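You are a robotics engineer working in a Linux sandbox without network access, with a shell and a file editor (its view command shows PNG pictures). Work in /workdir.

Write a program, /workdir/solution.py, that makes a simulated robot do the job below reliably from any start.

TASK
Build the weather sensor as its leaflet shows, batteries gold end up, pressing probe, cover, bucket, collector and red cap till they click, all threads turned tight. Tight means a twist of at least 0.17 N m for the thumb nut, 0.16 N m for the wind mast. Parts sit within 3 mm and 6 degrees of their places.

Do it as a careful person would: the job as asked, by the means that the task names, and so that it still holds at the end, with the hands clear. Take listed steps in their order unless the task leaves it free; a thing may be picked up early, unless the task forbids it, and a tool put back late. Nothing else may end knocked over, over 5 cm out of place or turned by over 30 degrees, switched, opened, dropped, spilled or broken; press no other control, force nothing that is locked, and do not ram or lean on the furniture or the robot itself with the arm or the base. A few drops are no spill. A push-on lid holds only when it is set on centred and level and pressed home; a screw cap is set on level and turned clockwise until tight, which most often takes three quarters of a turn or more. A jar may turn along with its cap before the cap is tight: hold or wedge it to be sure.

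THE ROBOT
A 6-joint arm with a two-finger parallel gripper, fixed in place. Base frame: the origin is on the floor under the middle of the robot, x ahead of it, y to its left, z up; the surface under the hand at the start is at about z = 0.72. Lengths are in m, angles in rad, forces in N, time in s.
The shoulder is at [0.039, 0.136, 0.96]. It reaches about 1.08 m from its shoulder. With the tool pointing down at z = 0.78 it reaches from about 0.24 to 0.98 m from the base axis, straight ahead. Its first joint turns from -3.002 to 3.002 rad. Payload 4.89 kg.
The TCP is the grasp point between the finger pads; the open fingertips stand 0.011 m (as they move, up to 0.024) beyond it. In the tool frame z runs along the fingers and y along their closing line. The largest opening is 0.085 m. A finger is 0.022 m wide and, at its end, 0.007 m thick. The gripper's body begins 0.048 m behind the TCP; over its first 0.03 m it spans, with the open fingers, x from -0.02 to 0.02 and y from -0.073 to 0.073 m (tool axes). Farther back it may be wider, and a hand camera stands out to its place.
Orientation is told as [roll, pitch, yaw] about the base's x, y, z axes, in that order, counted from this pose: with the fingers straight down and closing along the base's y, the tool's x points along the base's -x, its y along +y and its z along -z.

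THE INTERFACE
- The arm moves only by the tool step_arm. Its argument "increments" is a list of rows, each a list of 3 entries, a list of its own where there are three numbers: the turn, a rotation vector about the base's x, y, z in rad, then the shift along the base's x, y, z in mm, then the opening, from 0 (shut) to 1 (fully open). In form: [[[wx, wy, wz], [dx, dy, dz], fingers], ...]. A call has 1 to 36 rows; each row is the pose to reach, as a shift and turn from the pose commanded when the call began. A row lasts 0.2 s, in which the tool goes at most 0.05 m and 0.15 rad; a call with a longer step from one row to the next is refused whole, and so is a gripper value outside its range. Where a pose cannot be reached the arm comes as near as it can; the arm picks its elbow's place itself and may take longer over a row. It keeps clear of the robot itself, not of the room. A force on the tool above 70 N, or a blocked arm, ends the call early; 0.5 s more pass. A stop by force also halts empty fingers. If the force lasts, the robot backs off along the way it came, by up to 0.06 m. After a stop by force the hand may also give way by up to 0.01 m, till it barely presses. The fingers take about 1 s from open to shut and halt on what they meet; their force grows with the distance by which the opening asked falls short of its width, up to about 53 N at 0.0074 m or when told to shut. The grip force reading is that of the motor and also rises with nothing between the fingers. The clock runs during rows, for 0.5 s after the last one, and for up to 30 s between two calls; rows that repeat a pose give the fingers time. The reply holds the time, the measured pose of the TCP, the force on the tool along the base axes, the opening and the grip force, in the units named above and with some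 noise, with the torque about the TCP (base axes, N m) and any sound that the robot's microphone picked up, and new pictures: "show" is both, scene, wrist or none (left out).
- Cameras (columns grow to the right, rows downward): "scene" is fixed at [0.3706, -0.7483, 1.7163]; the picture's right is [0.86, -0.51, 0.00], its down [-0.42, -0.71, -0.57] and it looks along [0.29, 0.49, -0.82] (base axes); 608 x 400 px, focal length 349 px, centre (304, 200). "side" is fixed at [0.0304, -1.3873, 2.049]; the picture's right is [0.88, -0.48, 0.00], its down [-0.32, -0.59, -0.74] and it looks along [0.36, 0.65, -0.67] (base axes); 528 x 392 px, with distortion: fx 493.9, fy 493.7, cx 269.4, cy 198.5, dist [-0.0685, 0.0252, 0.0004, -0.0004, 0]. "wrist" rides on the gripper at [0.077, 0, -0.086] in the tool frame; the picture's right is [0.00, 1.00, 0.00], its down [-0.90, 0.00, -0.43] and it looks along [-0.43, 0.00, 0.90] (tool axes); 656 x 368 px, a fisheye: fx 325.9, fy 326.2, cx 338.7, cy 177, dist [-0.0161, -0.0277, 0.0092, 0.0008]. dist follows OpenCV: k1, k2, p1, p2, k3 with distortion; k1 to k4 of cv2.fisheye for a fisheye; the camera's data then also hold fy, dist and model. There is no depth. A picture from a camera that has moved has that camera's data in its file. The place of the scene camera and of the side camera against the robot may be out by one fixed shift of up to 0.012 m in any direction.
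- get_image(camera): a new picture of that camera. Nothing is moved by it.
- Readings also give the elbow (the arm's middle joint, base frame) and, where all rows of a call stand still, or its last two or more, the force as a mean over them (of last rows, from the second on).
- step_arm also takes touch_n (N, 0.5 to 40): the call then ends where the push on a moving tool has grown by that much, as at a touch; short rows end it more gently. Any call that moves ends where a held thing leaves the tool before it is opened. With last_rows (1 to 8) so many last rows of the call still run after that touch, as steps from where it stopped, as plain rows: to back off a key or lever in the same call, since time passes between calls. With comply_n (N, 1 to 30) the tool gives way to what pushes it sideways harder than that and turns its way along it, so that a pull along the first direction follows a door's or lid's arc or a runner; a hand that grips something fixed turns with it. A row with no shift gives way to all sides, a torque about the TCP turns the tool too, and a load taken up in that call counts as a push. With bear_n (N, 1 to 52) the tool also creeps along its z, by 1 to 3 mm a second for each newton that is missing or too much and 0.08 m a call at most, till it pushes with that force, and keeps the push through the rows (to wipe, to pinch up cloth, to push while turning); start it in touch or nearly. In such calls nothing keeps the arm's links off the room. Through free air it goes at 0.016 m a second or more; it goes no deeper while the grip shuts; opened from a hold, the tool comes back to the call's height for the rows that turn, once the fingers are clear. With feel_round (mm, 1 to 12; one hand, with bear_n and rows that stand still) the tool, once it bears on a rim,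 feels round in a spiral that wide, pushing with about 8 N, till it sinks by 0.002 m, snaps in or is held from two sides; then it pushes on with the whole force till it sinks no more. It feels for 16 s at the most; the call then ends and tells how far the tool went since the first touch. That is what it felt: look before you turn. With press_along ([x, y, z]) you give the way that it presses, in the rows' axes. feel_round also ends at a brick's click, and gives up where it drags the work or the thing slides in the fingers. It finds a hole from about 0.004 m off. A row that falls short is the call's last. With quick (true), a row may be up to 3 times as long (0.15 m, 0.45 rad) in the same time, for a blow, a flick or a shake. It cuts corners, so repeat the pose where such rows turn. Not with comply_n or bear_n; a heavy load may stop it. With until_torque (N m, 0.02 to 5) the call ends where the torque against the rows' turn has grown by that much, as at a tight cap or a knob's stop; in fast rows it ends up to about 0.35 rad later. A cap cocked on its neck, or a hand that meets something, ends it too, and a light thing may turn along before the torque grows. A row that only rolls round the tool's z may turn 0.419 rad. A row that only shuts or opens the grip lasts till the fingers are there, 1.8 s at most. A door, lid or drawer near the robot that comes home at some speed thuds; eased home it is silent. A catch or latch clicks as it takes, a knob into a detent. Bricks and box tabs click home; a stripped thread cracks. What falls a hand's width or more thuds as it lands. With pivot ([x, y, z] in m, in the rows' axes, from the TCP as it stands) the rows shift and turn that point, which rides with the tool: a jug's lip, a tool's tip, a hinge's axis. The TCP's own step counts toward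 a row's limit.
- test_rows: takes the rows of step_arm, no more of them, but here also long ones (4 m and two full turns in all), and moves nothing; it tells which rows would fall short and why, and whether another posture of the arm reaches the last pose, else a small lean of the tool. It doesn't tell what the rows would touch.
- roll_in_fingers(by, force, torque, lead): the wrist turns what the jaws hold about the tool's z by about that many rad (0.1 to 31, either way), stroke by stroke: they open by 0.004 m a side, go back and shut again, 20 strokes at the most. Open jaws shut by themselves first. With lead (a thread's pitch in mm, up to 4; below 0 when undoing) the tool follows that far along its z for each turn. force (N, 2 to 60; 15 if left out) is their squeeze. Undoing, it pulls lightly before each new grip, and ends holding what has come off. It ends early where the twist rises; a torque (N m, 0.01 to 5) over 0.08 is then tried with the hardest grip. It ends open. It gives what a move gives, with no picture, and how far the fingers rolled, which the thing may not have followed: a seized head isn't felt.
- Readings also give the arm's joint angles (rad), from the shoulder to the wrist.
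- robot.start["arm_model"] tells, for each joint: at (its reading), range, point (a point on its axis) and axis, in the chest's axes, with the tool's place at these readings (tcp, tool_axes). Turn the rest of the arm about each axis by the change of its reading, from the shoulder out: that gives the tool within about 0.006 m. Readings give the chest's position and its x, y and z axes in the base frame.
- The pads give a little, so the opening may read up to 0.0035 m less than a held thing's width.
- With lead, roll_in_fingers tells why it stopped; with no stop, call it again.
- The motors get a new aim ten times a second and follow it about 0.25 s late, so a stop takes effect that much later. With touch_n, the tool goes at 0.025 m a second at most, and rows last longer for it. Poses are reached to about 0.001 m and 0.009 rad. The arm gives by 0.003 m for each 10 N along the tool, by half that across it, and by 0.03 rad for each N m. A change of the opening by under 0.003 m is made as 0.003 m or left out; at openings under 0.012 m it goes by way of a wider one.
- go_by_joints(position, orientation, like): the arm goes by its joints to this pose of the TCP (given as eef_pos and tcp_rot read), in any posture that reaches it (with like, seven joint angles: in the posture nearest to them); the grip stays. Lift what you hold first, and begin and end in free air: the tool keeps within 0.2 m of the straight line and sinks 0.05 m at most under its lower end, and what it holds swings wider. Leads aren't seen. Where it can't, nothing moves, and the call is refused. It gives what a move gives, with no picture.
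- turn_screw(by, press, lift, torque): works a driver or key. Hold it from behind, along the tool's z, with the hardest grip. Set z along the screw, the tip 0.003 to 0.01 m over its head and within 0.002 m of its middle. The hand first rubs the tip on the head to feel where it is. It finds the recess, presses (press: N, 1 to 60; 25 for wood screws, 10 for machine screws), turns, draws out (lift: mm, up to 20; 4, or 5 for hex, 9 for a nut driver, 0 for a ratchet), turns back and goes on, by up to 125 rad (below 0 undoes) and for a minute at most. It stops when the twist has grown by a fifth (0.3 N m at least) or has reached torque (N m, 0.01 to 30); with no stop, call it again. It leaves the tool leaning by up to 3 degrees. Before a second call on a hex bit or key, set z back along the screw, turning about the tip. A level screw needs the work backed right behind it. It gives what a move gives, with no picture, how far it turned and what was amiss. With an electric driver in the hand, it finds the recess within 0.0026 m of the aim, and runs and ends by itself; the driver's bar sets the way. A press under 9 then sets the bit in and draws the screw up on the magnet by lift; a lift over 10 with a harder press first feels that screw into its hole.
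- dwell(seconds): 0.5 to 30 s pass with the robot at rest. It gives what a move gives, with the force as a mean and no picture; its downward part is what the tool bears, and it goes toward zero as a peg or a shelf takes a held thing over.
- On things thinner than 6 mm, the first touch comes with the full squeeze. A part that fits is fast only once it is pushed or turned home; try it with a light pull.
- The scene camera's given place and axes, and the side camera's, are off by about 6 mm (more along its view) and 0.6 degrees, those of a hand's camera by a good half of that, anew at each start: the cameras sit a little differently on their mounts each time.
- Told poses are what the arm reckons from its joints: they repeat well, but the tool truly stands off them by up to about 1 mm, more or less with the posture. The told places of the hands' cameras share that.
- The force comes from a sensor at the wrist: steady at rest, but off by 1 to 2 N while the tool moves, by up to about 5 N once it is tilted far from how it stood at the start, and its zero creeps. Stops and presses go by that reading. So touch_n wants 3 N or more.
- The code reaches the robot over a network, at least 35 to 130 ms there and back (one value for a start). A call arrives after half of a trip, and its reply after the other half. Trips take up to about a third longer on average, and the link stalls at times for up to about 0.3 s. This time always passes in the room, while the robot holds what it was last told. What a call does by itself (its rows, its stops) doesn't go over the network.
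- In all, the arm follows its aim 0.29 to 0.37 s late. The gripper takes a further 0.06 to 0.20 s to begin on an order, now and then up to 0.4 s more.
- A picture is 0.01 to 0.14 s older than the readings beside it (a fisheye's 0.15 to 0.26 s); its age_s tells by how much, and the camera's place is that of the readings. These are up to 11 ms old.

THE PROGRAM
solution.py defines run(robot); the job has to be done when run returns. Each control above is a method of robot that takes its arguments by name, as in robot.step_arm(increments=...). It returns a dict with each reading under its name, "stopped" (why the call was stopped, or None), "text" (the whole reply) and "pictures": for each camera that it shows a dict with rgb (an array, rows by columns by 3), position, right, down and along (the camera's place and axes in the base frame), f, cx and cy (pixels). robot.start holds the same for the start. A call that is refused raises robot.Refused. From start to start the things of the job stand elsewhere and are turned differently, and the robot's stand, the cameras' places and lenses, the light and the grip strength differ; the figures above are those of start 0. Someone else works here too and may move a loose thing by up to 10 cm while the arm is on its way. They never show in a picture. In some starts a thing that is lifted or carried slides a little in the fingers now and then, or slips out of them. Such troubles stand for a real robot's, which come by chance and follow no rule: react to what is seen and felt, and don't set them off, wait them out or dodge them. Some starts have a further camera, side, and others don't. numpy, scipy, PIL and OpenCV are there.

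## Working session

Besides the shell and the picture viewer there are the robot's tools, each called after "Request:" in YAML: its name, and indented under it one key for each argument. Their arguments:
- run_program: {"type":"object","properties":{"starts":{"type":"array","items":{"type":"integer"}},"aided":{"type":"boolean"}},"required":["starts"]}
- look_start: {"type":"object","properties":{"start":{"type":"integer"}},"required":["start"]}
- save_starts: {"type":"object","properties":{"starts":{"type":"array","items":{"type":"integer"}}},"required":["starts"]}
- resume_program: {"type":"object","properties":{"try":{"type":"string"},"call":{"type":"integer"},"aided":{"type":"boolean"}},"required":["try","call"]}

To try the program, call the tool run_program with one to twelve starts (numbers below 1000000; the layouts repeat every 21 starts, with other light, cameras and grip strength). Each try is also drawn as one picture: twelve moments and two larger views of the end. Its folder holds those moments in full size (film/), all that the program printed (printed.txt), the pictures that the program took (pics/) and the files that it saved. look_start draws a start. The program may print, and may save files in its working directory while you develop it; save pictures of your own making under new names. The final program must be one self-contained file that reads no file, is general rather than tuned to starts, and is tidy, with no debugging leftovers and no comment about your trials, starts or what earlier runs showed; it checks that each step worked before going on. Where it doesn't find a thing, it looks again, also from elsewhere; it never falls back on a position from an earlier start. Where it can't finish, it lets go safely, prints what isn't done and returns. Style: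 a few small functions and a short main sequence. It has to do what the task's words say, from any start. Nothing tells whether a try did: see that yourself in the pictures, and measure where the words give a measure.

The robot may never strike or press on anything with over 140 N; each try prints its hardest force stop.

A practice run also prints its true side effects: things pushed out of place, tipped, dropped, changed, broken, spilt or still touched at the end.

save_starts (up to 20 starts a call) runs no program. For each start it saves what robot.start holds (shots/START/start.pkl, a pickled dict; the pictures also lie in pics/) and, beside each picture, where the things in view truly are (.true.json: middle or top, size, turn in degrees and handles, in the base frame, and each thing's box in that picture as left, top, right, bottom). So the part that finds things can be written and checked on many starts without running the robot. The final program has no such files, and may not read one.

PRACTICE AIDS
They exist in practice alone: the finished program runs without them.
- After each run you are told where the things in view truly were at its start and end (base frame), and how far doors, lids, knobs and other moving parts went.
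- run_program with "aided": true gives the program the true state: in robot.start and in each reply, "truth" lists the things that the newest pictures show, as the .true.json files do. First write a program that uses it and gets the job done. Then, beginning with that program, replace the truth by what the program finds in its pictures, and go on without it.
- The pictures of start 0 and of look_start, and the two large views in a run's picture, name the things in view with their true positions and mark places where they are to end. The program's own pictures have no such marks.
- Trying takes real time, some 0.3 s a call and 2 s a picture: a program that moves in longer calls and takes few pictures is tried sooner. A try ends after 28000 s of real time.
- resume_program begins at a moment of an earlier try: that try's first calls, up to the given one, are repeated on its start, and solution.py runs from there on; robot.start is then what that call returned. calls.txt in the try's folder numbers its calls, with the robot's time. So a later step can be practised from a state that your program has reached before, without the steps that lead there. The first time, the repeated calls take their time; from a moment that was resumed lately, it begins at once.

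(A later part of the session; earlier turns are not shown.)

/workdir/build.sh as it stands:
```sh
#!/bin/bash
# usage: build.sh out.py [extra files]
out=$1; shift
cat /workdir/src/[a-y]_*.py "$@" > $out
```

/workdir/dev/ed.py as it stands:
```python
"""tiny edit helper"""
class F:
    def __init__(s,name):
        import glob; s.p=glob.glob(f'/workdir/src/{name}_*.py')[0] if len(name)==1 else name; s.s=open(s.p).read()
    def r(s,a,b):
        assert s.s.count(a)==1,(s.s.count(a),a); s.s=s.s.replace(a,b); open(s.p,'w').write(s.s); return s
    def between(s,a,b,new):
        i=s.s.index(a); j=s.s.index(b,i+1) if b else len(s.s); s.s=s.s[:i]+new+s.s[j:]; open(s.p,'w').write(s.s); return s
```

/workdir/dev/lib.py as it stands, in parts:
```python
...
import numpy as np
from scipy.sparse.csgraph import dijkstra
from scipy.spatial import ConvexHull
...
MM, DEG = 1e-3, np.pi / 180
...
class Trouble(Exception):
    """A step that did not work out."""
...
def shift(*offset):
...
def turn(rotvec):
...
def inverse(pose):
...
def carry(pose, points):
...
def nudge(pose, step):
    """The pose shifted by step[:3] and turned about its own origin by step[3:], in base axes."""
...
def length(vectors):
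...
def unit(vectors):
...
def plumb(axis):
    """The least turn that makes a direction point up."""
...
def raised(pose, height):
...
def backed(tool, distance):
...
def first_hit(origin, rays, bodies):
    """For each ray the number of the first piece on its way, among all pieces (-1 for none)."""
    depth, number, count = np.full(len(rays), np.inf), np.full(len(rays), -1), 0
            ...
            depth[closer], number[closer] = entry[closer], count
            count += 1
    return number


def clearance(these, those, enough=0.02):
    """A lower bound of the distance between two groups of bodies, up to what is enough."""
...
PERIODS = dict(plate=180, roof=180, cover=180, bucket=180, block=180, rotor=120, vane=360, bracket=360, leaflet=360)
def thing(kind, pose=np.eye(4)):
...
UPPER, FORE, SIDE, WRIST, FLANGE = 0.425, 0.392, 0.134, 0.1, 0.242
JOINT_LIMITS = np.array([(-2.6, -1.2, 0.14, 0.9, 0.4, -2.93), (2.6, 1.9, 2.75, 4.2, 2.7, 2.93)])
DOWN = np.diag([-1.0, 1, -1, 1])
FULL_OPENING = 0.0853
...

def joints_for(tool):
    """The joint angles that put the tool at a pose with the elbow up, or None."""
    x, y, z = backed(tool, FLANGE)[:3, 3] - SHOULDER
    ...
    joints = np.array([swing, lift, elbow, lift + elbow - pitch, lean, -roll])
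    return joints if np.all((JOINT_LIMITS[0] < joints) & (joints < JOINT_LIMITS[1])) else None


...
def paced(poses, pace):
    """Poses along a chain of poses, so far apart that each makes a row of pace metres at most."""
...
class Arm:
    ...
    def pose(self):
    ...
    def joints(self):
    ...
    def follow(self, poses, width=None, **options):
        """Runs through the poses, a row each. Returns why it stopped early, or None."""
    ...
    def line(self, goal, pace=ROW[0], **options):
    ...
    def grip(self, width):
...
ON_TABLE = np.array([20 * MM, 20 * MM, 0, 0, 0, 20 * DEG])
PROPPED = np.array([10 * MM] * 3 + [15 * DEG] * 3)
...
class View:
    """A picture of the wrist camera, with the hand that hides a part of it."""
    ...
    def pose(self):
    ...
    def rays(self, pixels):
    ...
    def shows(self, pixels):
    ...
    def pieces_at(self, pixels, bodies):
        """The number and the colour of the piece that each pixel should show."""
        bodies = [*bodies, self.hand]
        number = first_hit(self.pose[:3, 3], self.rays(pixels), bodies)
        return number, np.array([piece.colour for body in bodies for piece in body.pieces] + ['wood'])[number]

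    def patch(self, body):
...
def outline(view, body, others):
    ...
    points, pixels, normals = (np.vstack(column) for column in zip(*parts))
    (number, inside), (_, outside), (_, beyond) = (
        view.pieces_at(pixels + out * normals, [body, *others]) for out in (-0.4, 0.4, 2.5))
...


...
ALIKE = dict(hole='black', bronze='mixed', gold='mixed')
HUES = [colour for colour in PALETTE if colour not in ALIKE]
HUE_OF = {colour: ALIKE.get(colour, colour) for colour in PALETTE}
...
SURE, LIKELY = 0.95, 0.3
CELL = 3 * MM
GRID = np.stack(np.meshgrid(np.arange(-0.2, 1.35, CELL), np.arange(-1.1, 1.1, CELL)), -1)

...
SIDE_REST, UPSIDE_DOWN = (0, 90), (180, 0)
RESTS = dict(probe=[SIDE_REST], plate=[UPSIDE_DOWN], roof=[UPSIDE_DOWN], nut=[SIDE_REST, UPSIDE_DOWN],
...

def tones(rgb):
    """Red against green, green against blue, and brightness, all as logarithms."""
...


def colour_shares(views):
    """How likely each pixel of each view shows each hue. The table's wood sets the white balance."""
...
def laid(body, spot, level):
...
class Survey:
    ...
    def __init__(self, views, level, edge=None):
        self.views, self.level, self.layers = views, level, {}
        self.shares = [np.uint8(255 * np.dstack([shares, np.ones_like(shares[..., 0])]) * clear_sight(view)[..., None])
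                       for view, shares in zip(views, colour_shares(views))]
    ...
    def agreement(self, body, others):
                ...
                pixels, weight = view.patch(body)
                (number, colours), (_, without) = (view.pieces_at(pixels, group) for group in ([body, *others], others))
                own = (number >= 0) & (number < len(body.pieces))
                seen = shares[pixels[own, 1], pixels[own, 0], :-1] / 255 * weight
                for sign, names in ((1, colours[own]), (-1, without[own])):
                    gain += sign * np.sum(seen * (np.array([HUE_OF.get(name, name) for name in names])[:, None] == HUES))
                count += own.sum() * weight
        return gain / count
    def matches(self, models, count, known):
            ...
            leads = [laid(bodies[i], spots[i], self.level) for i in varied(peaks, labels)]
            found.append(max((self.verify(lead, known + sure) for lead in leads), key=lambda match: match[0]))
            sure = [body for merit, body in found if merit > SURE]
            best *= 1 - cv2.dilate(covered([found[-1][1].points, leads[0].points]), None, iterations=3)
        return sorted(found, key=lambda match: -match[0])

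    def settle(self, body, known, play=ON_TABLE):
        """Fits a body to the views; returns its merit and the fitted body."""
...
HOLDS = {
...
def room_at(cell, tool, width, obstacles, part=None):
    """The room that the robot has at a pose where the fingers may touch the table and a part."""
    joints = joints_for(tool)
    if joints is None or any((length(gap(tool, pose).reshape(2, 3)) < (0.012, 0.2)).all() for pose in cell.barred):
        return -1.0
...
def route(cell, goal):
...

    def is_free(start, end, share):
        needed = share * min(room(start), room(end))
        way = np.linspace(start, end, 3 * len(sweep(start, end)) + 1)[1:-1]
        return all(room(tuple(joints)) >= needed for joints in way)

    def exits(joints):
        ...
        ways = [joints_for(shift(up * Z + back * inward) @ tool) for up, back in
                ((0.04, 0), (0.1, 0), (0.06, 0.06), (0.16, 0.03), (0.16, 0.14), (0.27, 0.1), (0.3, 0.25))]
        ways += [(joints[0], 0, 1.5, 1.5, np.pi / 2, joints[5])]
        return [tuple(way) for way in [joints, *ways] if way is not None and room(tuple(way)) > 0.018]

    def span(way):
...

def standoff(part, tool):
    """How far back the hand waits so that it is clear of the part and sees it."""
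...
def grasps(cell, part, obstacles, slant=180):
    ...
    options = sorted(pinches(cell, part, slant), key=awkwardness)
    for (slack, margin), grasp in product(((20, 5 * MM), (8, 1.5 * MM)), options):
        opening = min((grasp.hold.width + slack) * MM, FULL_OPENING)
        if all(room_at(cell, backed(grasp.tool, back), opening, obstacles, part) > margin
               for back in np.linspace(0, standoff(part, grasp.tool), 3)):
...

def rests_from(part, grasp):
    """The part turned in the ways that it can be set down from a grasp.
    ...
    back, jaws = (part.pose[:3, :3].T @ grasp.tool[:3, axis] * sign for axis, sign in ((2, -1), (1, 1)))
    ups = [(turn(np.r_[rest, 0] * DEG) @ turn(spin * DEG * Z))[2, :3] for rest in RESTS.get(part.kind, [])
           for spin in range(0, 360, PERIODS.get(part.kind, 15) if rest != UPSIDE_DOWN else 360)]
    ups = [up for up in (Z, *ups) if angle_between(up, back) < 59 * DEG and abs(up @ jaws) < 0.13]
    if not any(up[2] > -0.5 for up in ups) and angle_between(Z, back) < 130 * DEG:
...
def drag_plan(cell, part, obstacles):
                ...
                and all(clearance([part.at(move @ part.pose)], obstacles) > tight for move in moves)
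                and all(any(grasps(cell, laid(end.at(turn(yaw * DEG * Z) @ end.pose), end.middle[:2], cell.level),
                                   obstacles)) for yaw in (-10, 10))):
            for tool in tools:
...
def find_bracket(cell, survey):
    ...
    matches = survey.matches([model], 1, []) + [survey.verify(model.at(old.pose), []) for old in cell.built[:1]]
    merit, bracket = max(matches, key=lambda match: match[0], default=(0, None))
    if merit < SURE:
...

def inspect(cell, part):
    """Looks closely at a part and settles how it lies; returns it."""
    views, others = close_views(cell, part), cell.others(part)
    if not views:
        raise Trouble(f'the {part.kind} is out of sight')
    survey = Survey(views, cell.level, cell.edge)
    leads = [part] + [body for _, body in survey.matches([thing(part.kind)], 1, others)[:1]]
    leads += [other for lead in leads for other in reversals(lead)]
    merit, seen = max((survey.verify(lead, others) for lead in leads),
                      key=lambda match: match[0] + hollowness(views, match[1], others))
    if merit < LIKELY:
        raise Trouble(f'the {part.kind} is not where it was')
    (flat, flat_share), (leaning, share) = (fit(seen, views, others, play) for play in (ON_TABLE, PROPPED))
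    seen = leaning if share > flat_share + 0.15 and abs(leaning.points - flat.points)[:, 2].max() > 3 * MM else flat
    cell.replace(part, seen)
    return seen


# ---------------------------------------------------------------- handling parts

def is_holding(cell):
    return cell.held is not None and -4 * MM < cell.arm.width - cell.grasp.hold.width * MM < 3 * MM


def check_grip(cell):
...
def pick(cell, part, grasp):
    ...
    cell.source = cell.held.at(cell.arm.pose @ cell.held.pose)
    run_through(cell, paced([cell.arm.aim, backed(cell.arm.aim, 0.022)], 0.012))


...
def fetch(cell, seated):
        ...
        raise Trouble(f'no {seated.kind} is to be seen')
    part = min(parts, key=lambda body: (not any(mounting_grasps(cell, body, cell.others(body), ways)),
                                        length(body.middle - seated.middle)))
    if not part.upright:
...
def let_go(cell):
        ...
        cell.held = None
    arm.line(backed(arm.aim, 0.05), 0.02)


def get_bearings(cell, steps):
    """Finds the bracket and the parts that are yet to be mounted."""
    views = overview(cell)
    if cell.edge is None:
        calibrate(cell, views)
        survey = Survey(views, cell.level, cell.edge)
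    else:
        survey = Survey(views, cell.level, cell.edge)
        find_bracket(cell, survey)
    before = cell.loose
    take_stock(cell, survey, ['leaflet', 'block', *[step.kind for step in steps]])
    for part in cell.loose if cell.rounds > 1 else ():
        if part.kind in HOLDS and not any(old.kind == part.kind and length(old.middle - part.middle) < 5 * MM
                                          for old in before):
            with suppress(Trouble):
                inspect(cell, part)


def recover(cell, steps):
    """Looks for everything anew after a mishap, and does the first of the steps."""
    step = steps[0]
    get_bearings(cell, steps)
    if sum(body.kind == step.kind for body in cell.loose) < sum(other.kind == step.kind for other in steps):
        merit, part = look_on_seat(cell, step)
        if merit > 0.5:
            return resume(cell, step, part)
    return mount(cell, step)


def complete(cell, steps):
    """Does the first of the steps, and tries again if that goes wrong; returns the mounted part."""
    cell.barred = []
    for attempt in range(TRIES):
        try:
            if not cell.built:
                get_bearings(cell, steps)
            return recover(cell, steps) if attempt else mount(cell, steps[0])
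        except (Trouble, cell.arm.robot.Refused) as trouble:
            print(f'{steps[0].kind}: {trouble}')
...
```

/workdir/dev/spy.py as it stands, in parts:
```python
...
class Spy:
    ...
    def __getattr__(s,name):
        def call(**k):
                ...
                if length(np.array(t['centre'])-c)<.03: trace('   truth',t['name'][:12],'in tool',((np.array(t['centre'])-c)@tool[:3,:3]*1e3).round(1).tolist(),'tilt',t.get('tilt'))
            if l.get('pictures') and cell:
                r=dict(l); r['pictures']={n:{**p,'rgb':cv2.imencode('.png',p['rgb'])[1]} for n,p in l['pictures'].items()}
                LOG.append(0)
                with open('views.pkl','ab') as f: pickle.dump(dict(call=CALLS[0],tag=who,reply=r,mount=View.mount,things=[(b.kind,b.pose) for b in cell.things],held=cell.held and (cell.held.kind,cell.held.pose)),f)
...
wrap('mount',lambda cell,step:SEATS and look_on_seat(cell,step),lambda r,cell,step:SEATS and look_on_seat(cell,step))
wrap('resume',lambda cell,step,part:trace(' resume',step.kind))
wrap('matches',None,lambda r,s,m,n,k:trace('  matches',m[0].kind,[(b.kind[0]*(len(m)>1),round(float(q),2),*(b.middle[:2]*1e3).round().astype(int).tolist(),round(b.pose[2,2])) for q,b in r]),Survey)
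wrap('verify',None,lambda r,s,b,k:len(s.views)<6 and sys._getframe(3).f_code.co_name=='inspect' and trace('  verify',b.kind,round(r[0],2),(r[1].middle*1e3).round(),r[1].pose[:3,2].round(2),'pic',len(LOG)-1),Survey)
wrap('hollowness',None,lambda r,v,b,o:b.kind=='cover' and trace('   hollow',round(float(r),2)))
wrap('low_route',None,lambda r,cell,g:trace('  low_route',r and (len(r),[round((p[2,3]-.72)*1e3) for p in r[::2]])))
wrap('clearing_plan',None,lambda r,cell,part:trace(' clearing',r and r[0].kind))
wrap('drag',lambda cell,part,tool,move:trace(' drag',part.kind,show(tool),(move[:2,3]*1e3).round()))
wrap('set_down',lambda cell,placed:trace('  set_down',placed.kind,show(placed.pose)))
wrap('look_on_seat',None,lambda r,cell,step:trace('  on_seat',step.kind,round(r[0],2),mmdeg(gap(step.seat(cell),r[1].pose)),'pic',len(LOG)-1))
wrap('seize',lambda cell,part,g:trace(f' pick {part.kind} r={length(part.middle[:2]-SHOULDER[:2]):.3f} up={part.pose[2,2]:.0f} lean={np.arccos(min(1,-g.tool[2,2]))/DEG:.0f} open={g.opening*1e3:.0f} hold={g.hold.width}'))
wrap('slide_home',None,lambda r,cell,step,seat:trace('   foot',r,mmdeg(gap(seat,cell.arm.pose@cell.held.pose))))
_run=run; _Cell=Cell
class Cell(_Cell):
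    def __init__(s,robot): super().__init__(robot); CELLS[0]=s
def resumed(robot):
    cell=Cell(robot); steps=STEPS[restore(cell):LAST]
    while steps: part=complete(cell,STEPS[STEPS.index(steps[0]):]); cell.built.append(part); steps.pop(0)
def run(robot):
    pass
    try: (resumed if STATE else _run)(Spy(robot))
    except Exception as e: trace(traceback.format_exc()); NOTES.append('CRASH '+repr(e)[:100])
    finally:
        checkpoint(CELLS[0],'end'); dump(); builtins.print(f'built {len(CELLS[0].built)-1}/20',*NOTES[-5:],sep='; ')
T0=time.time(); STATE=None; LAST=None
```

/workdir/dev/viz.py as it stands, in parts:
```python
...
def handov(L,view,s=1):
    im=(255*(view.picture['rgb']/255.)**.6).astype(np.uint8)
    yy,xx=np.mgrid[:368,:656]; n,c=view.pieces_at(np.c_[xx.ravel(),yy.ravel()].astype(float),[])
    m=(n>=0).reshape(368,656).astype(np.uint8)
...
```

View /workdir/runs/020_start6/film.png

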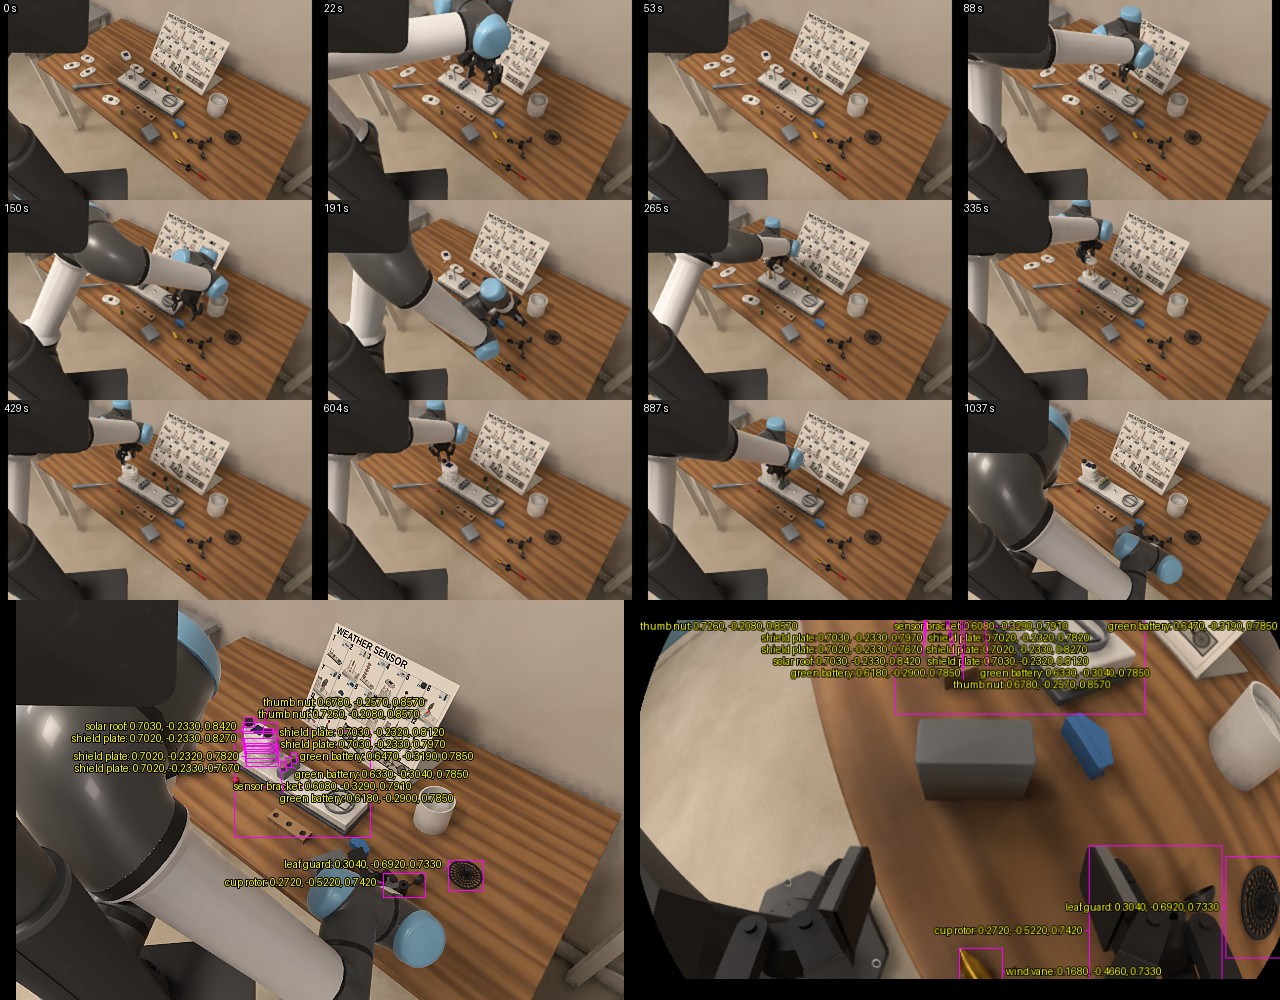

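```bash
cd /workdir; PYTHONPATH=dev python - <<'E'
from ed import *
# joint limits with a spare for planning
F('c').r("[(-2.6, -1.2, 0.14, 0.9, 0.4, -2.93), (2.6, 1.9, 2.75, 4.2, 2.7, 2.93)]","[(-2.65, -1.25, 0.09, 0.85, 0.35, -2.99), (2.65, 1.94, 2.8, 4.25, 2.75, 2.99)]")
F('c').r("def joints_for(tool):","def joints_for(tool, spare=0.0):").r("with the elbow up, or None.","with the elbow up and some rad to spare, or None.")
F('c').r("np.all((JOINT_LIMITS[0] < joints) & (joints < JOINT_LIMITS[1]))","np.all((JOINT_LIMITS[0] + spare < joints) & (joints < JOINT_LIMITS[1] - spare))")
F('f').r("""    joints = joints_for(tool)
    if joints is None or any(""","""    joints = joints_for(tool, 0.05)
    if joints is None or any(""")
# more ways out
F('f').r("""    def is_free(start, end, share):
        needed = share * min(room(start), room(end))
""","""    @cache
    def is_free(start, end, share):
        least = min(room(start), room(end))
        needed = min(share * least, least - MM)
""").r("""        ways += [(joints[0], 0, 1.5, 1.5, np.pi / 2, joints[5])]
""","""        ways += [(joints[0], 0, 1.5, 1.5, np.pi / 2, joints[5])]
        ways += [np.r_[0.8 * way[0], way[1:]] for way in ways[:5] if way is not None and abs(way[0]) > 1.4]
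""").r("((0.04, 0), (0.1, 0), (0.06, 0.06), (0.16, 0.03), (0.16, 0.14), (0.27, 0.1), (0.3, 0.25))]",
"((0.04, 0), (0.1, 0), (0.06, 0.06), (0.16, 0.03), (0.1, -0.08), (0.16, 0.14), (0.27, 0.1), (0.3, 0.25))]")
F('i').r("""    arm.line(backed(arm.aim, 0.05), 0.02)
""","""    away = backed(arm.aim, 0.05)
    arm.line(away if room_at(cell, away, arm.width, [STAND]) > 0.01 else raised(arm.aim, 0.04), 0.02)
""")
F('e').r("""        self.views, self.level, self.layers = views, level, {}
""","""        if not views:
            raise Trouble('the camera cannot get a view')
        self.views, self.level, self.layers = views, level, {}
""")
# search in space
F('a').r('''"""For each ray the number of the first piece on its way, among all pieces (-1 for none)."""''','''"""For each ray the number of the first piece on its way, among all pieces (-1 for none), and its distance."""''').r("            count += 1\n    return number","            count += 1\n    return number, depth")
F('d').r('''        """The number and the colour of the piece that each pixel should show."""
        bodies = [*bodies, self.hand]
        number = first_hit(self.pose[:3, 3], self.rays(pixels), bodies)
        return number, np.array([piece.colour for body in bodies for piece in body.pieces] + ['wood'])[number]
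''','''        """The number, the colour and the distance of the piece that each pixel should show."""
        bodies = [*bodies, self.hand]
        number, depth = first_hit(self.pose[:3, 3], self.rays(pixels), bodies)
        return number, np.array([piece.colour for body in bodies for piece in body.pieces] + ['wood'])[number], depth
''').r("(number, inside), (_, outside), (_, beyond) = (","(number, inside, _), (_, outside, _), (_, beyond, _) = (")
F('e').r("""                (number, colours), (_, without) = (view.pieces_at(pixels, group) for group in ([body, *others], others))
""","""                (number, colours, _), without = view.pieces_at(pixels, [body, *others]), view.pieces_at(pixels, others)[1]
""").r("""                    gain += sign * np.sum(seen * (np.array([HUE_OF.get(name, name) for name in names])[:, None] == HUES))
""","""                    gain += sign * np.sum(seen * hue_table(names))
""").r('''def colour_shares(views):''','''def hue_table(colours):
    """A row for each of the colours that marks its hue."""
    return np.array([HUE_OF.get(colour, colour) for colour in colours], str)[:, None] == HUES


def colour_shares(views):''').r('''    def settle(self, body, known, play=ON_TABLE):''','''    def traces(self, colours, points, known):
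        """How much better the views are explained if one of the colours is at each point: -1 to 1."""
        total = 0
        for view, shares in zip(self.views, self.shares):
            shares = shares[1::3, 1::3, :-1] / 255
            pixels = np.argwhere(np.ones(shares.shape[:2]))[:, ::-1] * 3 + 1
            _, expected, depth = view.pieces_at(pixels, known)
            seen = shares.reshape(len(pixels), -1)
            gain = (seen * hue_table(colours).any(0)).max(1) - (seen * hue_table(expected)).sum(1)
            column, row = np.clip(np.int32(view.pixels(points) / 3), 0, np.array(shares.shape[1::-1]) - 1).T
            number = row * shares.shape[1] + column
            total += gain[number] * (depth[number] > length(points - view.pose[:3, 3]))
        return total / len(self.views)

    def propped(self, model, around, known):
        """The best match, as (merit, body), for a part that lies on or against others at any tilt, near a point."""
        random = np.random.default_rng(0)
        pieces = [piece for piece in model.pieces if piece.colour not in ALIKE and piece.colour != 'mixed']
        samples = np.array([piece.middle + random.uniform(0.5, 0.9) * (random.choice(piece.points) - piece.middle)
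                            for piece in random.choice(pieces, 60, p=unit([p.volume ** 0.25 for p in pieces]) ** 2)])
        space = np.moveaxis(np.mgrid[-32:33, -32:33, -2:56], 0, -1) * VOXEL + (*around[:2], self.level)
        traces = self.traces([piece.colour for piece in pieces], space.reshape(-1, 3), known).reshape(space.shape[:3])
        traces[:, :, :2] = -1
        middle, size = samples.mean(0), samples.std(0).mean()
        centres = np.argsort(-gaussian_filter(traces, size / VOXEL), axis=None)[:1000]
        leads = []
        for rotation in Rotation.random(1500, random):
            offsets = np.int32(np.rint(rotation.apply(samples - middle) / VOXEL)) @ traces.strides // traces.itemsize
            scores = traces.take(centres[:, None] + offsets, mode='clip').mean(1)
            centre = space.reshape(-1, 3)[centres[scores.argmax()]]
            leads.append((scores.max(), model.at(shift(centre) @ turn(rotation.as_rotvec()) @ shift(-middle))))
        for count in (30, 8, 4):
            leads = [self.settle(body, known, PROPPED) for _, body in sorted(leads, key=merit_of, reverse=True)[:count]]
        return max((match for match in leads if -5 * MM < clearance([match[1]], known) < 5 * MM),
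                   key=merit_of, default=(0, None))

    def settle(self, body, known, play=ON_TABLE):''').r("CELL = 3 * MM\n","CELL, VOXEL = 3 * MM, 4 * MM\n").r('''def tones(rgb):''','''def merit_of(match):
    return match[0]


def tones(rgb):''').r("key=lambda match: match[0]))","key=merit_of))").r("sorted(found, key=lambda match: -match[0])","sorted(found, key=merit_of, reverse=True)")
F('a').r("from scipy.sparse.csgraph","from scipy.ndimage import gaussian_filter\nfrom scipy.sparse.csgraph")
F('g').r("key=lambda match: match[0], default","key=merit_of, default")
F('h').r("key=lambda match: match[0])","key=merit_of)")
F('i').r("key=lambda match: match[0])","key=merit_of)")
F('g').between("def inspect(cell, part):",None,'''def inspect(cell, part):
    """Looks closely at a part and settles how it lies; returns it."""
    views, others = close_views(cell, part), cell.others(part)
    survey = Survey(views, cell.level, cell.edge)
    leads = [part] + [body for _, body in survey.matches([thing(part.kind)], 1, others)[:1]]
    leads += [other for lead in leads for other in reversals(lead)]
    merit, seen = max((survey.verify(lead, others) for lead in leads),
                      key=lambda match: match[0] + hollowness(views, match[1], others))
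    if merit < 0.7 or clearance([seen], others) < 8 * MM:
        tilted = survey.propped(thing(part.kind), (part if merit < LIKELY else seen).middle, others)
        if tilted[0] > max(merit + 0.2, 0.6):
            merit, seen = tilted
    if merit < LIKELY:
        raise Trouble(f'the {part.kind} is not where it was')
    cell.replace(part, seen)
    return seen


def seek(cell, kind, spots):
    """Looks closely for a missing part around one spot after the other, and once more where it shows."""
    for spot in spots:
        with suppress(Trouble):
            return inspect(cell, inspect(cell, laid(thing(kind), spot[:2], cell.level)))
''')
F('i').between("def get_bearings(cell, steps):","def complete(",'''def get_bearings(cell, steps):
    """Finds the bracket and the parts that are yet to be mounted. Those that have moved get a closer look."""
    views = overview(cell)
    if cell.edge is None:
        calibrate(cell, views)
        survey = Survey(views, cell.level, cell.edge)
    else:
        survey = Survey(views, cell.level, cell.edge)
        find_bracket(cell, survey)
    before = cell.loose
    take_stock(cell, survey, ['leaflet', 'block', *[step.kind for step in steps]])
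    for part in cell.loose if cell.rounds > 1 else ():
        if part.kind in HOLDS and not any(old.kind == part.kind and length(old.middle - part.middle) < 5 * MM
                                          for old in before):
            try:
                inspect(cell, part)
            except Trouble:
                cell.replace(part)
    return survey


def recover(cell, steps):
    """Looks for everything anew after a mishap, and does the first of the steps."""
    step, mishap = steps[0], cell.arm.aim[:3, 3]
    survey = get_bearings(cell, steps)
    if sum(body.kind == step.kind for body in cell.loose) < sum(other.kind == step.kind for other in steps):
        merit, part = look_on_seat(cell, step)
        if merit > 0.5:
            return resume(cell, step, part)
        hints = [body.middle for _, body in survey.matches([thing(step.kind)], 1, cell.things)[:2]]
        seek(cell, step.kind, [mishap, *hints, *carry(cell.bracket.pose, np.outer((-0.13, 0, 0.13), X))])
    return mount(cell, step)


''')
F('h').r("""    part = min(parts, key=lambda body: (not any(mounting_grasps(cell, body, cell.others(body), ways)),
""","""    part = min(parts, key=lambda body: (clearance([body], cell.built) > 3 * MM,
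                                        not any(mounting_grasps(cell, body, cell.others(body), ways)),
""").r("""    run_through(cell, paced([cell.arm.aim, backed(cell.arm.aim, 0.022)], 0.012))
""","""    lifts = [backed(cell.arm.aim, 0.022)] + [raised(cell.arm.aim, height) for height in np.arange(0.02, 0.2, 0.02)]
    clear = (tool for tool in lifts if clearance([cell.held.at(tool @ cell.held.pose)], cell.things) > 0)
    run_through(cell, paced([cell.arm.aim, next(clear, lifts[0])], 0.012))
""")
F('f').r("""    for (slack, margin), grasp in product(((20, 5 * MM), (8, 1.5 * MM)), options):
        opening = min((grasp.hold.width + slack) * MM, FULL_OPENING)
""","""    fits = [(20, 5 * MM, 0), (8, 1.5 * MM, 0)] + [(8, 0.5 * MM, 4 * MM)] * (not is_flat(cell, part))
    for (slack, margin, shallow), grasp in product(fits, options):
        grasp, opening = grasp._replace(tool=backed(grasp.tool, shallow)), min((grasp.hold.width + slack) * MM, FULL_OPENING)
""").r('''def rests_from(part, grasp):''','''def rests_from(part, grasp):''').r("""    ups = [(turn(np.r_[rest, 0] * DEG) @ turn(spin * DEG * Z))[2, :3] for rest in RESTS.get(part.kind, [])
           for spin in range(0, 360, PERIODS.get(part.kind, 15) if rest != UPSIDE_DOWN else 360)]
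    ups = [up for up in (Z, *ups) if angle_between""","""    ups = [up for up in stable_ups(part.kind) if angle_between""").r('''def standoff(part, tool):''','''@cache
def stable_ups(kind):
    """The directions, in a part's own axes, that point up when it rests."""
    return [Z] + [(turn(np.r_[rest, 0] * DEG) @ turn(spin * DEG * Z))[2, :3] for rest in RESTS.get(kind, [])
                  for spin in range(0, 360, PERIODS.get(kind, 15) if rest != UPSIDE_DOWN else 360)]


def at_rest(cell, part):
    """A part as it would lie on the bare table."""
    up = max((part.pose[:3, :3] @ up for up in stable_ups(part.kind)), key=lambda up: up[2])
    return laid(part.at(plumb(up) @ part.pose), part.middle[:2], cell.level)


def is_flat(cell, part):
    return abs(at_rest(cell, part).points - part.points).max() < 3 * MM


def standoff(part, tool):''').r("""                and all(any(grasps(cell, laid(end.at(turn(yaw * DEG * Z) @ end.pose), end.middle[:2], cell.level),
                                   obstacles)) for yaw in (-10, 10))):""","""                and all(any(grasps(cell, at_rest(cell, end.at(nudge(end.pose, np.r_[0, 0, 0, yaw * DEG * Z]))),
                                   obstacles)) for yaw in (-10, 10))):""")
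F('dev/spy.py').between("wrap('resume',","wrap('matches'","""wrap('resume',lambda cell,step,part:trace(' resume',step.kind))
wrap('propped',None,lambda r,s,m,a,k:trace('  propped',m.kind,round(r[0],2),r[1] and show(r[1].pose),'pic',len(LOG)-1),Survey)
wrap('seek',lambda cell,kind,spots:trace(' seek',kind),lambda r,cell,kind,spots:trace(' sought',r and show(r.pose)))
wrap('inspect',None,lambda r,cell,part:trace('  inspected',r.kind,(r.middle*1e3).round().tolist(),r.pose[:3,2].round(2).tolist(),'pic',len(LOG)-1))
wrap('let_go',lambda cell:sys.exc_info()[0] not in(Trouble,None) and trace(traceback.format_exc()))
DROP=0; DROPPED=set(); RNG=np.random.default_rng(); _run_through=run_through; NOW=[0]
def run_through(cell,poses,**k):
    \"\"\"practice of the recovery: the fingers open at a random moment of a carry\"\"\"
    if DROP and cell.held and NOW[0] not in DROPPED and sys._getframe(1).f_code.co_name=='travel' and len(poses)>3 and RNG.random()<DROP:
        DROPPED.add(NOW[0]); n=min(RNG.integers(1,len(poses)*1.1+1),len(poses)); _run_through(cell,poses[:n])
        trace(f' DROP {cell.held.kind} {n}/{len(poses)} at',(carry(inverse(cell.bracket.pose),cell.held.at(cell.arm.pose@cell.held.pose).middle)*1e3).round().tolist())
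        cell.arm.follow([cell.arm.aim]*4,snug(cell.grasp)); cell.arm.line(raised(cell.arm.aim,.03)); cell.arm.grip(0); raise Trouble('test drop')
    _run_through(cell,poses,**k)
_complete=complete; GROUPS=(0,9,13,16,20); SKIP=[0]; FAILED=[]
def complete(cell,steps):
    NOW[0]=n=20-len(steps)
    if not DROP: return _complete(cell,steps)
    try:
        if n>=SKIP[0]: return _complete(cell,steps)
    except Trouble:
        FAILED.append(steps[0].kind); trace(' FAILED',steps[0].kind); SKIP[0]=min(g for g in GROUPS if g>n)
    return thing('cap',shift(0,0,-1))
""").r("*NOTES[-5:],sep='; ')","*(FAILED if DROP else NOTES[-5:]),sep='; ')")
F('dev/spy.py').r("if l.get('pictures') and cell:\n","if l.get('pictures') and cell:\n                l={k:v for k,v in l.items()}\n")
F('i').r("except (Trouble, cell.arm.robot.Refused) as trouble:","except Exception as trouble:")
E
./build.sh dev/lib.py; sed -i 's/n,c=view.pieces_at/n,c,_=view.pieces_at/' dev/viz.py; cat > dev/r2.py <<'E'
from r1 import *
import time
cell,e=cell_at('020_start6',100); cell.loose.append(thing('cover',shift(.34,-.38,.72)@turn(108.1*DEG*Z)))
for p in ((285.3,-396.7,69.7),(249.2,-407.9,102.2)):
    tool=cell.arm.pose; tool[:3,3]=np.array(p)*MM+.72*Z; cell.arm.aim=tool; cell.arm.reading={**cell.arm.reading,'opening':.085}
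    t=time.time(); print(len(route(cell,shift(.5,0,1.1)@DOWN)),time.time()-t)
for run,ii,kind,at in (('019_start15',range(138,142),'battery',(.76,-.5)),('019_start12',range(99,103),'plate',(.84,-.03)),('019_start13',range(127,131),'mast',(.82,.22)),('019_start12',range(175,179),'cover',(.34,-.56))):
    log=load(run); View.mount=log[ii[0]]['mount']; V=[viz.mkview(L,log[i]['reply']) for i in ii]
    T=[b for b in (thing(*t) for t in log[ii[0]]['things']) if b.kind!=kind or length(b.middle[:2]-at)>.07]
    S=Survey(V,.72,cell.edge); t=time.time(); _s=S.settle; R=[]
    S.settle=lambda *a:(R.append(_s(*a)),R[-1])[1]
    S.propped(thing(kind),np.array(at),T); print(kind,f'{time.time()-t:.0f}s',np.round([r[0] for r in R],1).tolist()); print([(round(float(q),2),(b.middle*1e3).round().tolist(),b.pose[:3,2].round(2).tolist()) for q,b in R[-4:-2]])
E
cd dev; python r2.py
```

```text
27 0.08485245704650879
26 0.07376837730407715
battery 5s [0.8, 0.9, 0.9, 0.9, 0.8, 0.8, 0.9, 0.9, 0.9, 0.9, 0.8, 0.8, 0.8, 1.1, 0.8, 0.8, 0.8, 0.9, 0.8, 0.9, 0.9, 0.7, 1.0, 0.9, 1.0, 1.0, 1.0, 0.9, 0.8, 0.9, 1.1, 1.1, 1.0, 1.1, 1.1, 0.9, 0.9, 0.9, 1.0, 1.0, 1.0, 1.0]
[(1.04, [767.0, -546.0, 726.0], [0.67, -0.74, 0.01]), (1.03, [767.0, -546.0, 726.0], [0.66, -0.75, -0.01])]
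plate 5s [1.1, 0.8, 1.1, 0.5, 0.7, 0.5, 0.9, 0.5, 0.7, 0.5, 0.6, 0.6, 0.8, 0.8, 0.8, 0.9, 0.6, 0.7, 0.8, 0.6, 0.6, 0.5, 0.8, 0.6, 0.5, 0.6, 0.7, 0.7, 0.5, 1.1, 1.6, 1.6, 1.6, 1.1, 1.0, 0.9, 1.1, 0.9, 1.6, 1.6, 1.6, 1.6]
[(1.63, [828.0, -5.0, 729.0], [0.0, 0.0, 1.0]), (1.62, [828.0, -5.0, 729.0], [0.0, 0.0, 1.0])]
mast 6s [0.3, 0.2, 0.3, 0.3, 0.3, 0.2, 0.2, 0.2, 0.3, 0.2, 0.3, 0.2, 0.1, 0.1, 0.3, 0.1, 0.2, 0.2, 0.2, 0.3, 0.0, 0.2, 0.3, 0.2, 0.3, 0.3, 0.2, 0.0, 0.2, 0.2, 0.3, 0.3, 0.3, 0.3, 0.4, 0.3, 0.3, 0.3, 0.4, 0.3, 0.3, 0.3]
[(0.37, [850.0, 146.0, 901.0], [0.79, -0.61, 0.03]), (0.35, [765.0, 216.0, 904.0], [-0.78, 0.62, 0.08])]
cover 3s [1.4, 0.9, 1.4, 0.9, 0.5, 0.9, 0.9, 1.4, 0.7, 0.9, 0.9, 0.6, 1.4, 1.4, 0.6, 0.9, 0.7, 0.4, 1.3, 0.7, 0.4, 0.7, 0.5, 1.1, 0.6, 0.6, 0.6, 0.5, 0.4, 0.7, 1.4, 1.4, 1.4, 1.4, 1.4, 1.4, 1.4, 0.9, 1.4, 1.4, 1.4, 1.4]
[(1.36, [341.0, -580.0, 734.0], [-0.0, 0.0, 1.0]), (1.36, [341.0, -580.0, 734.0], [-0.0, 0.0, 1.0])]
```

```bash
cd /workdir; PYTHONPATH=dev python - <<'E'
from ed import *
F('e').r("gaussian_filter(traces, size / VOXEL)","gaussian_filter(traces.clip(0) ** 3, size / VOXEL)")
E
./build.sh dev/lib.py; cd dev; python r2.py | grep -v '^[a-z]* [0-9]*s'; cd ..;  (python dev/p1.py 0 2 4 5 6 8 9 11 18 20 > v/p1a.txt & python dev/p1.py 1 3 7 10 12 13 14 15 16 17 19 > v/p1b.txt; wait); cat v/p1a.txt v/p1b.txt | sed 's/ probe@[0-9.]*:\[90\/0\]\[0\/40\]//'
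```

```text
27 0.08967280387878418
26 0.07294845581054688
[(1.04, [767.0, -546.0, 726.0], [0.67, -0.74, 0.01]), (1.03, [767.0, -546.0, 726.0], [0.66, -0.75, -0.01])]
[(1.62, [828.0, -5.0, 729.0], [0.0, 0.0, 1.0]), (1.63, [828.0, -5.0, 729.0], [0.0, 0.0, 1.0])]
[(1.45, [820.0, 220.0, 731.0], [-0.99, -0.13, -0.04]), (1.45, [820.0, 220.0, 731.0], [-0.99, -0.13, -0.04])]
[(1.36, [341.0, -580.0, 734.0], [-0.0, 0.0, 1.0]), (1.36, [341.0, -580.0, 734.0], [-0.0, 0.0, 1.0])]
0 11s [ 0.9 29. ] rotor@0.94:[0/15] cap@0.79:[0/15]
2 12s [ 0.9 35. ] roof@0.62:[0/30] bucke@0.51:[90/15][0/40] cap@0.76:[0/15]^
4 10s [ 1. 35.]
5 11s [ 1. 35.] plate@0.70:D40 cover@0.82:[90/0][0/40] bucke@0.74:[90/0][0/40]
6 11s [ 1. 35.] cover@0.44:[90/0][0/40] bucke@0.57:[90/30][0/40]
8 11s [ 1. 35.] 
9 11s [ 1. 35.] mast@0.78:[92/0][0/40] cap@0.75:[0/30]
11 10s [ 1. 38.] bucke@0.49:[90/0][0/40] mast@0.99:[92/15][0/40]
18 9s [ 1. 39.] plate@0.97:[0/15] bucke@0.64:[90/0][0/40]
20 13s [ 1.3 39. ] plate@0.94:[0/30] nut@0.95:[0/15] bucke@0.51:[90/0][0/40] cap@0.75:[0/15]
1 13s [ 0.9 34. ] plate@0.98:[0/15] roof@0.92:[0/15] nut@0.94:[0/15] cover@0.55:[90/0][0/40] bucke@0.85:D40[90/15][0/40] mast@0.85:[92/15][0/40]
3 11s [ 0.9 35. ] probe@0.47:D40[0/40] plate@1.04:D40[0/30] plate@0.97:D40[0/15] nut@0.92:[0/15] mast@0.99:[92/30][0/40]
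7 8s [ 0.9 40. ] nut@0.96:[0/15]
10 13s [ 0.9 40. ] plate@0.99:D40[0/15] plate@0.98:CmastD70 cap@0.81:[0/15]
12 16s [ 0.9 40. ] plate@1.06:CmastD160 roof@0.95:[0/15] nut@1.02:D40[0/15] batte@0.92:[0/15] bucke@0.52:[90/0][0/40]
13 12s [ 0.9 43. ] mast@0.77:[92/0][0/40] rotor@0.93:[0/15] cap@0.55:[0/15]
14 12s [ 0.9 43. ] cap@0.69:[0/15]
15 10s [ 0.9 43. ] plate@0.95:D40 nut@0.99:[0/15] guard@0.95:[0/15] mast@1.04:D160[0/40]
16 10s [ 1.3 43. ] plate@0.96:D110 nut@0.99:[0/30]
17 9s [ 1.3 43. ] plate@0.92:[0/15] roof@1.00:[0/30] bucke@0.87:[90/15][0/40]
19 11s [ 1.3 43. ] 
```

```bash
cd /workdir; PYTHONPATH=dev python - <<'E'
from ed import *
F('dev/spy.py').r("                l={k:v for k,v in l.items()}\n","                TRUE[0]=l.get('truth')\n").r("LOG=[]; ","LOG=[]; TRUE=[None]; ").r("r.pose[:3,2].round(2).tolist(),'pic',len(LOG)-1))\nwrap('let_go'","r.pose[:3,2].round(2).tolist(),'pic',len(LOG)-1,true_near(r)))\nwrap('let_go'").r("def wrap(name,","""def true_near(b):
    T=TRUE[0] and (TRUE[0] if isinstance(TRUE[0],list) else TRUE[0]['things']); c=(b.points.min(0)+b.points.max(0))/2
    return [(t['name'][-7:],round(length(np.array(t['centre'])-c)*1e3),t.get('tilt')) for t in T or () if length(np.array(t['centre'])-c)<.04 and b.kind in t['name']]
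def wrap(name,""")
E
echo "DROP=0.8; TRIES=4" > dev/drop.py; ./build.sh solution.py dev/spy.py dev/drop.py; python -c "import solution; print(solution.DROP)"
```

```text
0.8
```

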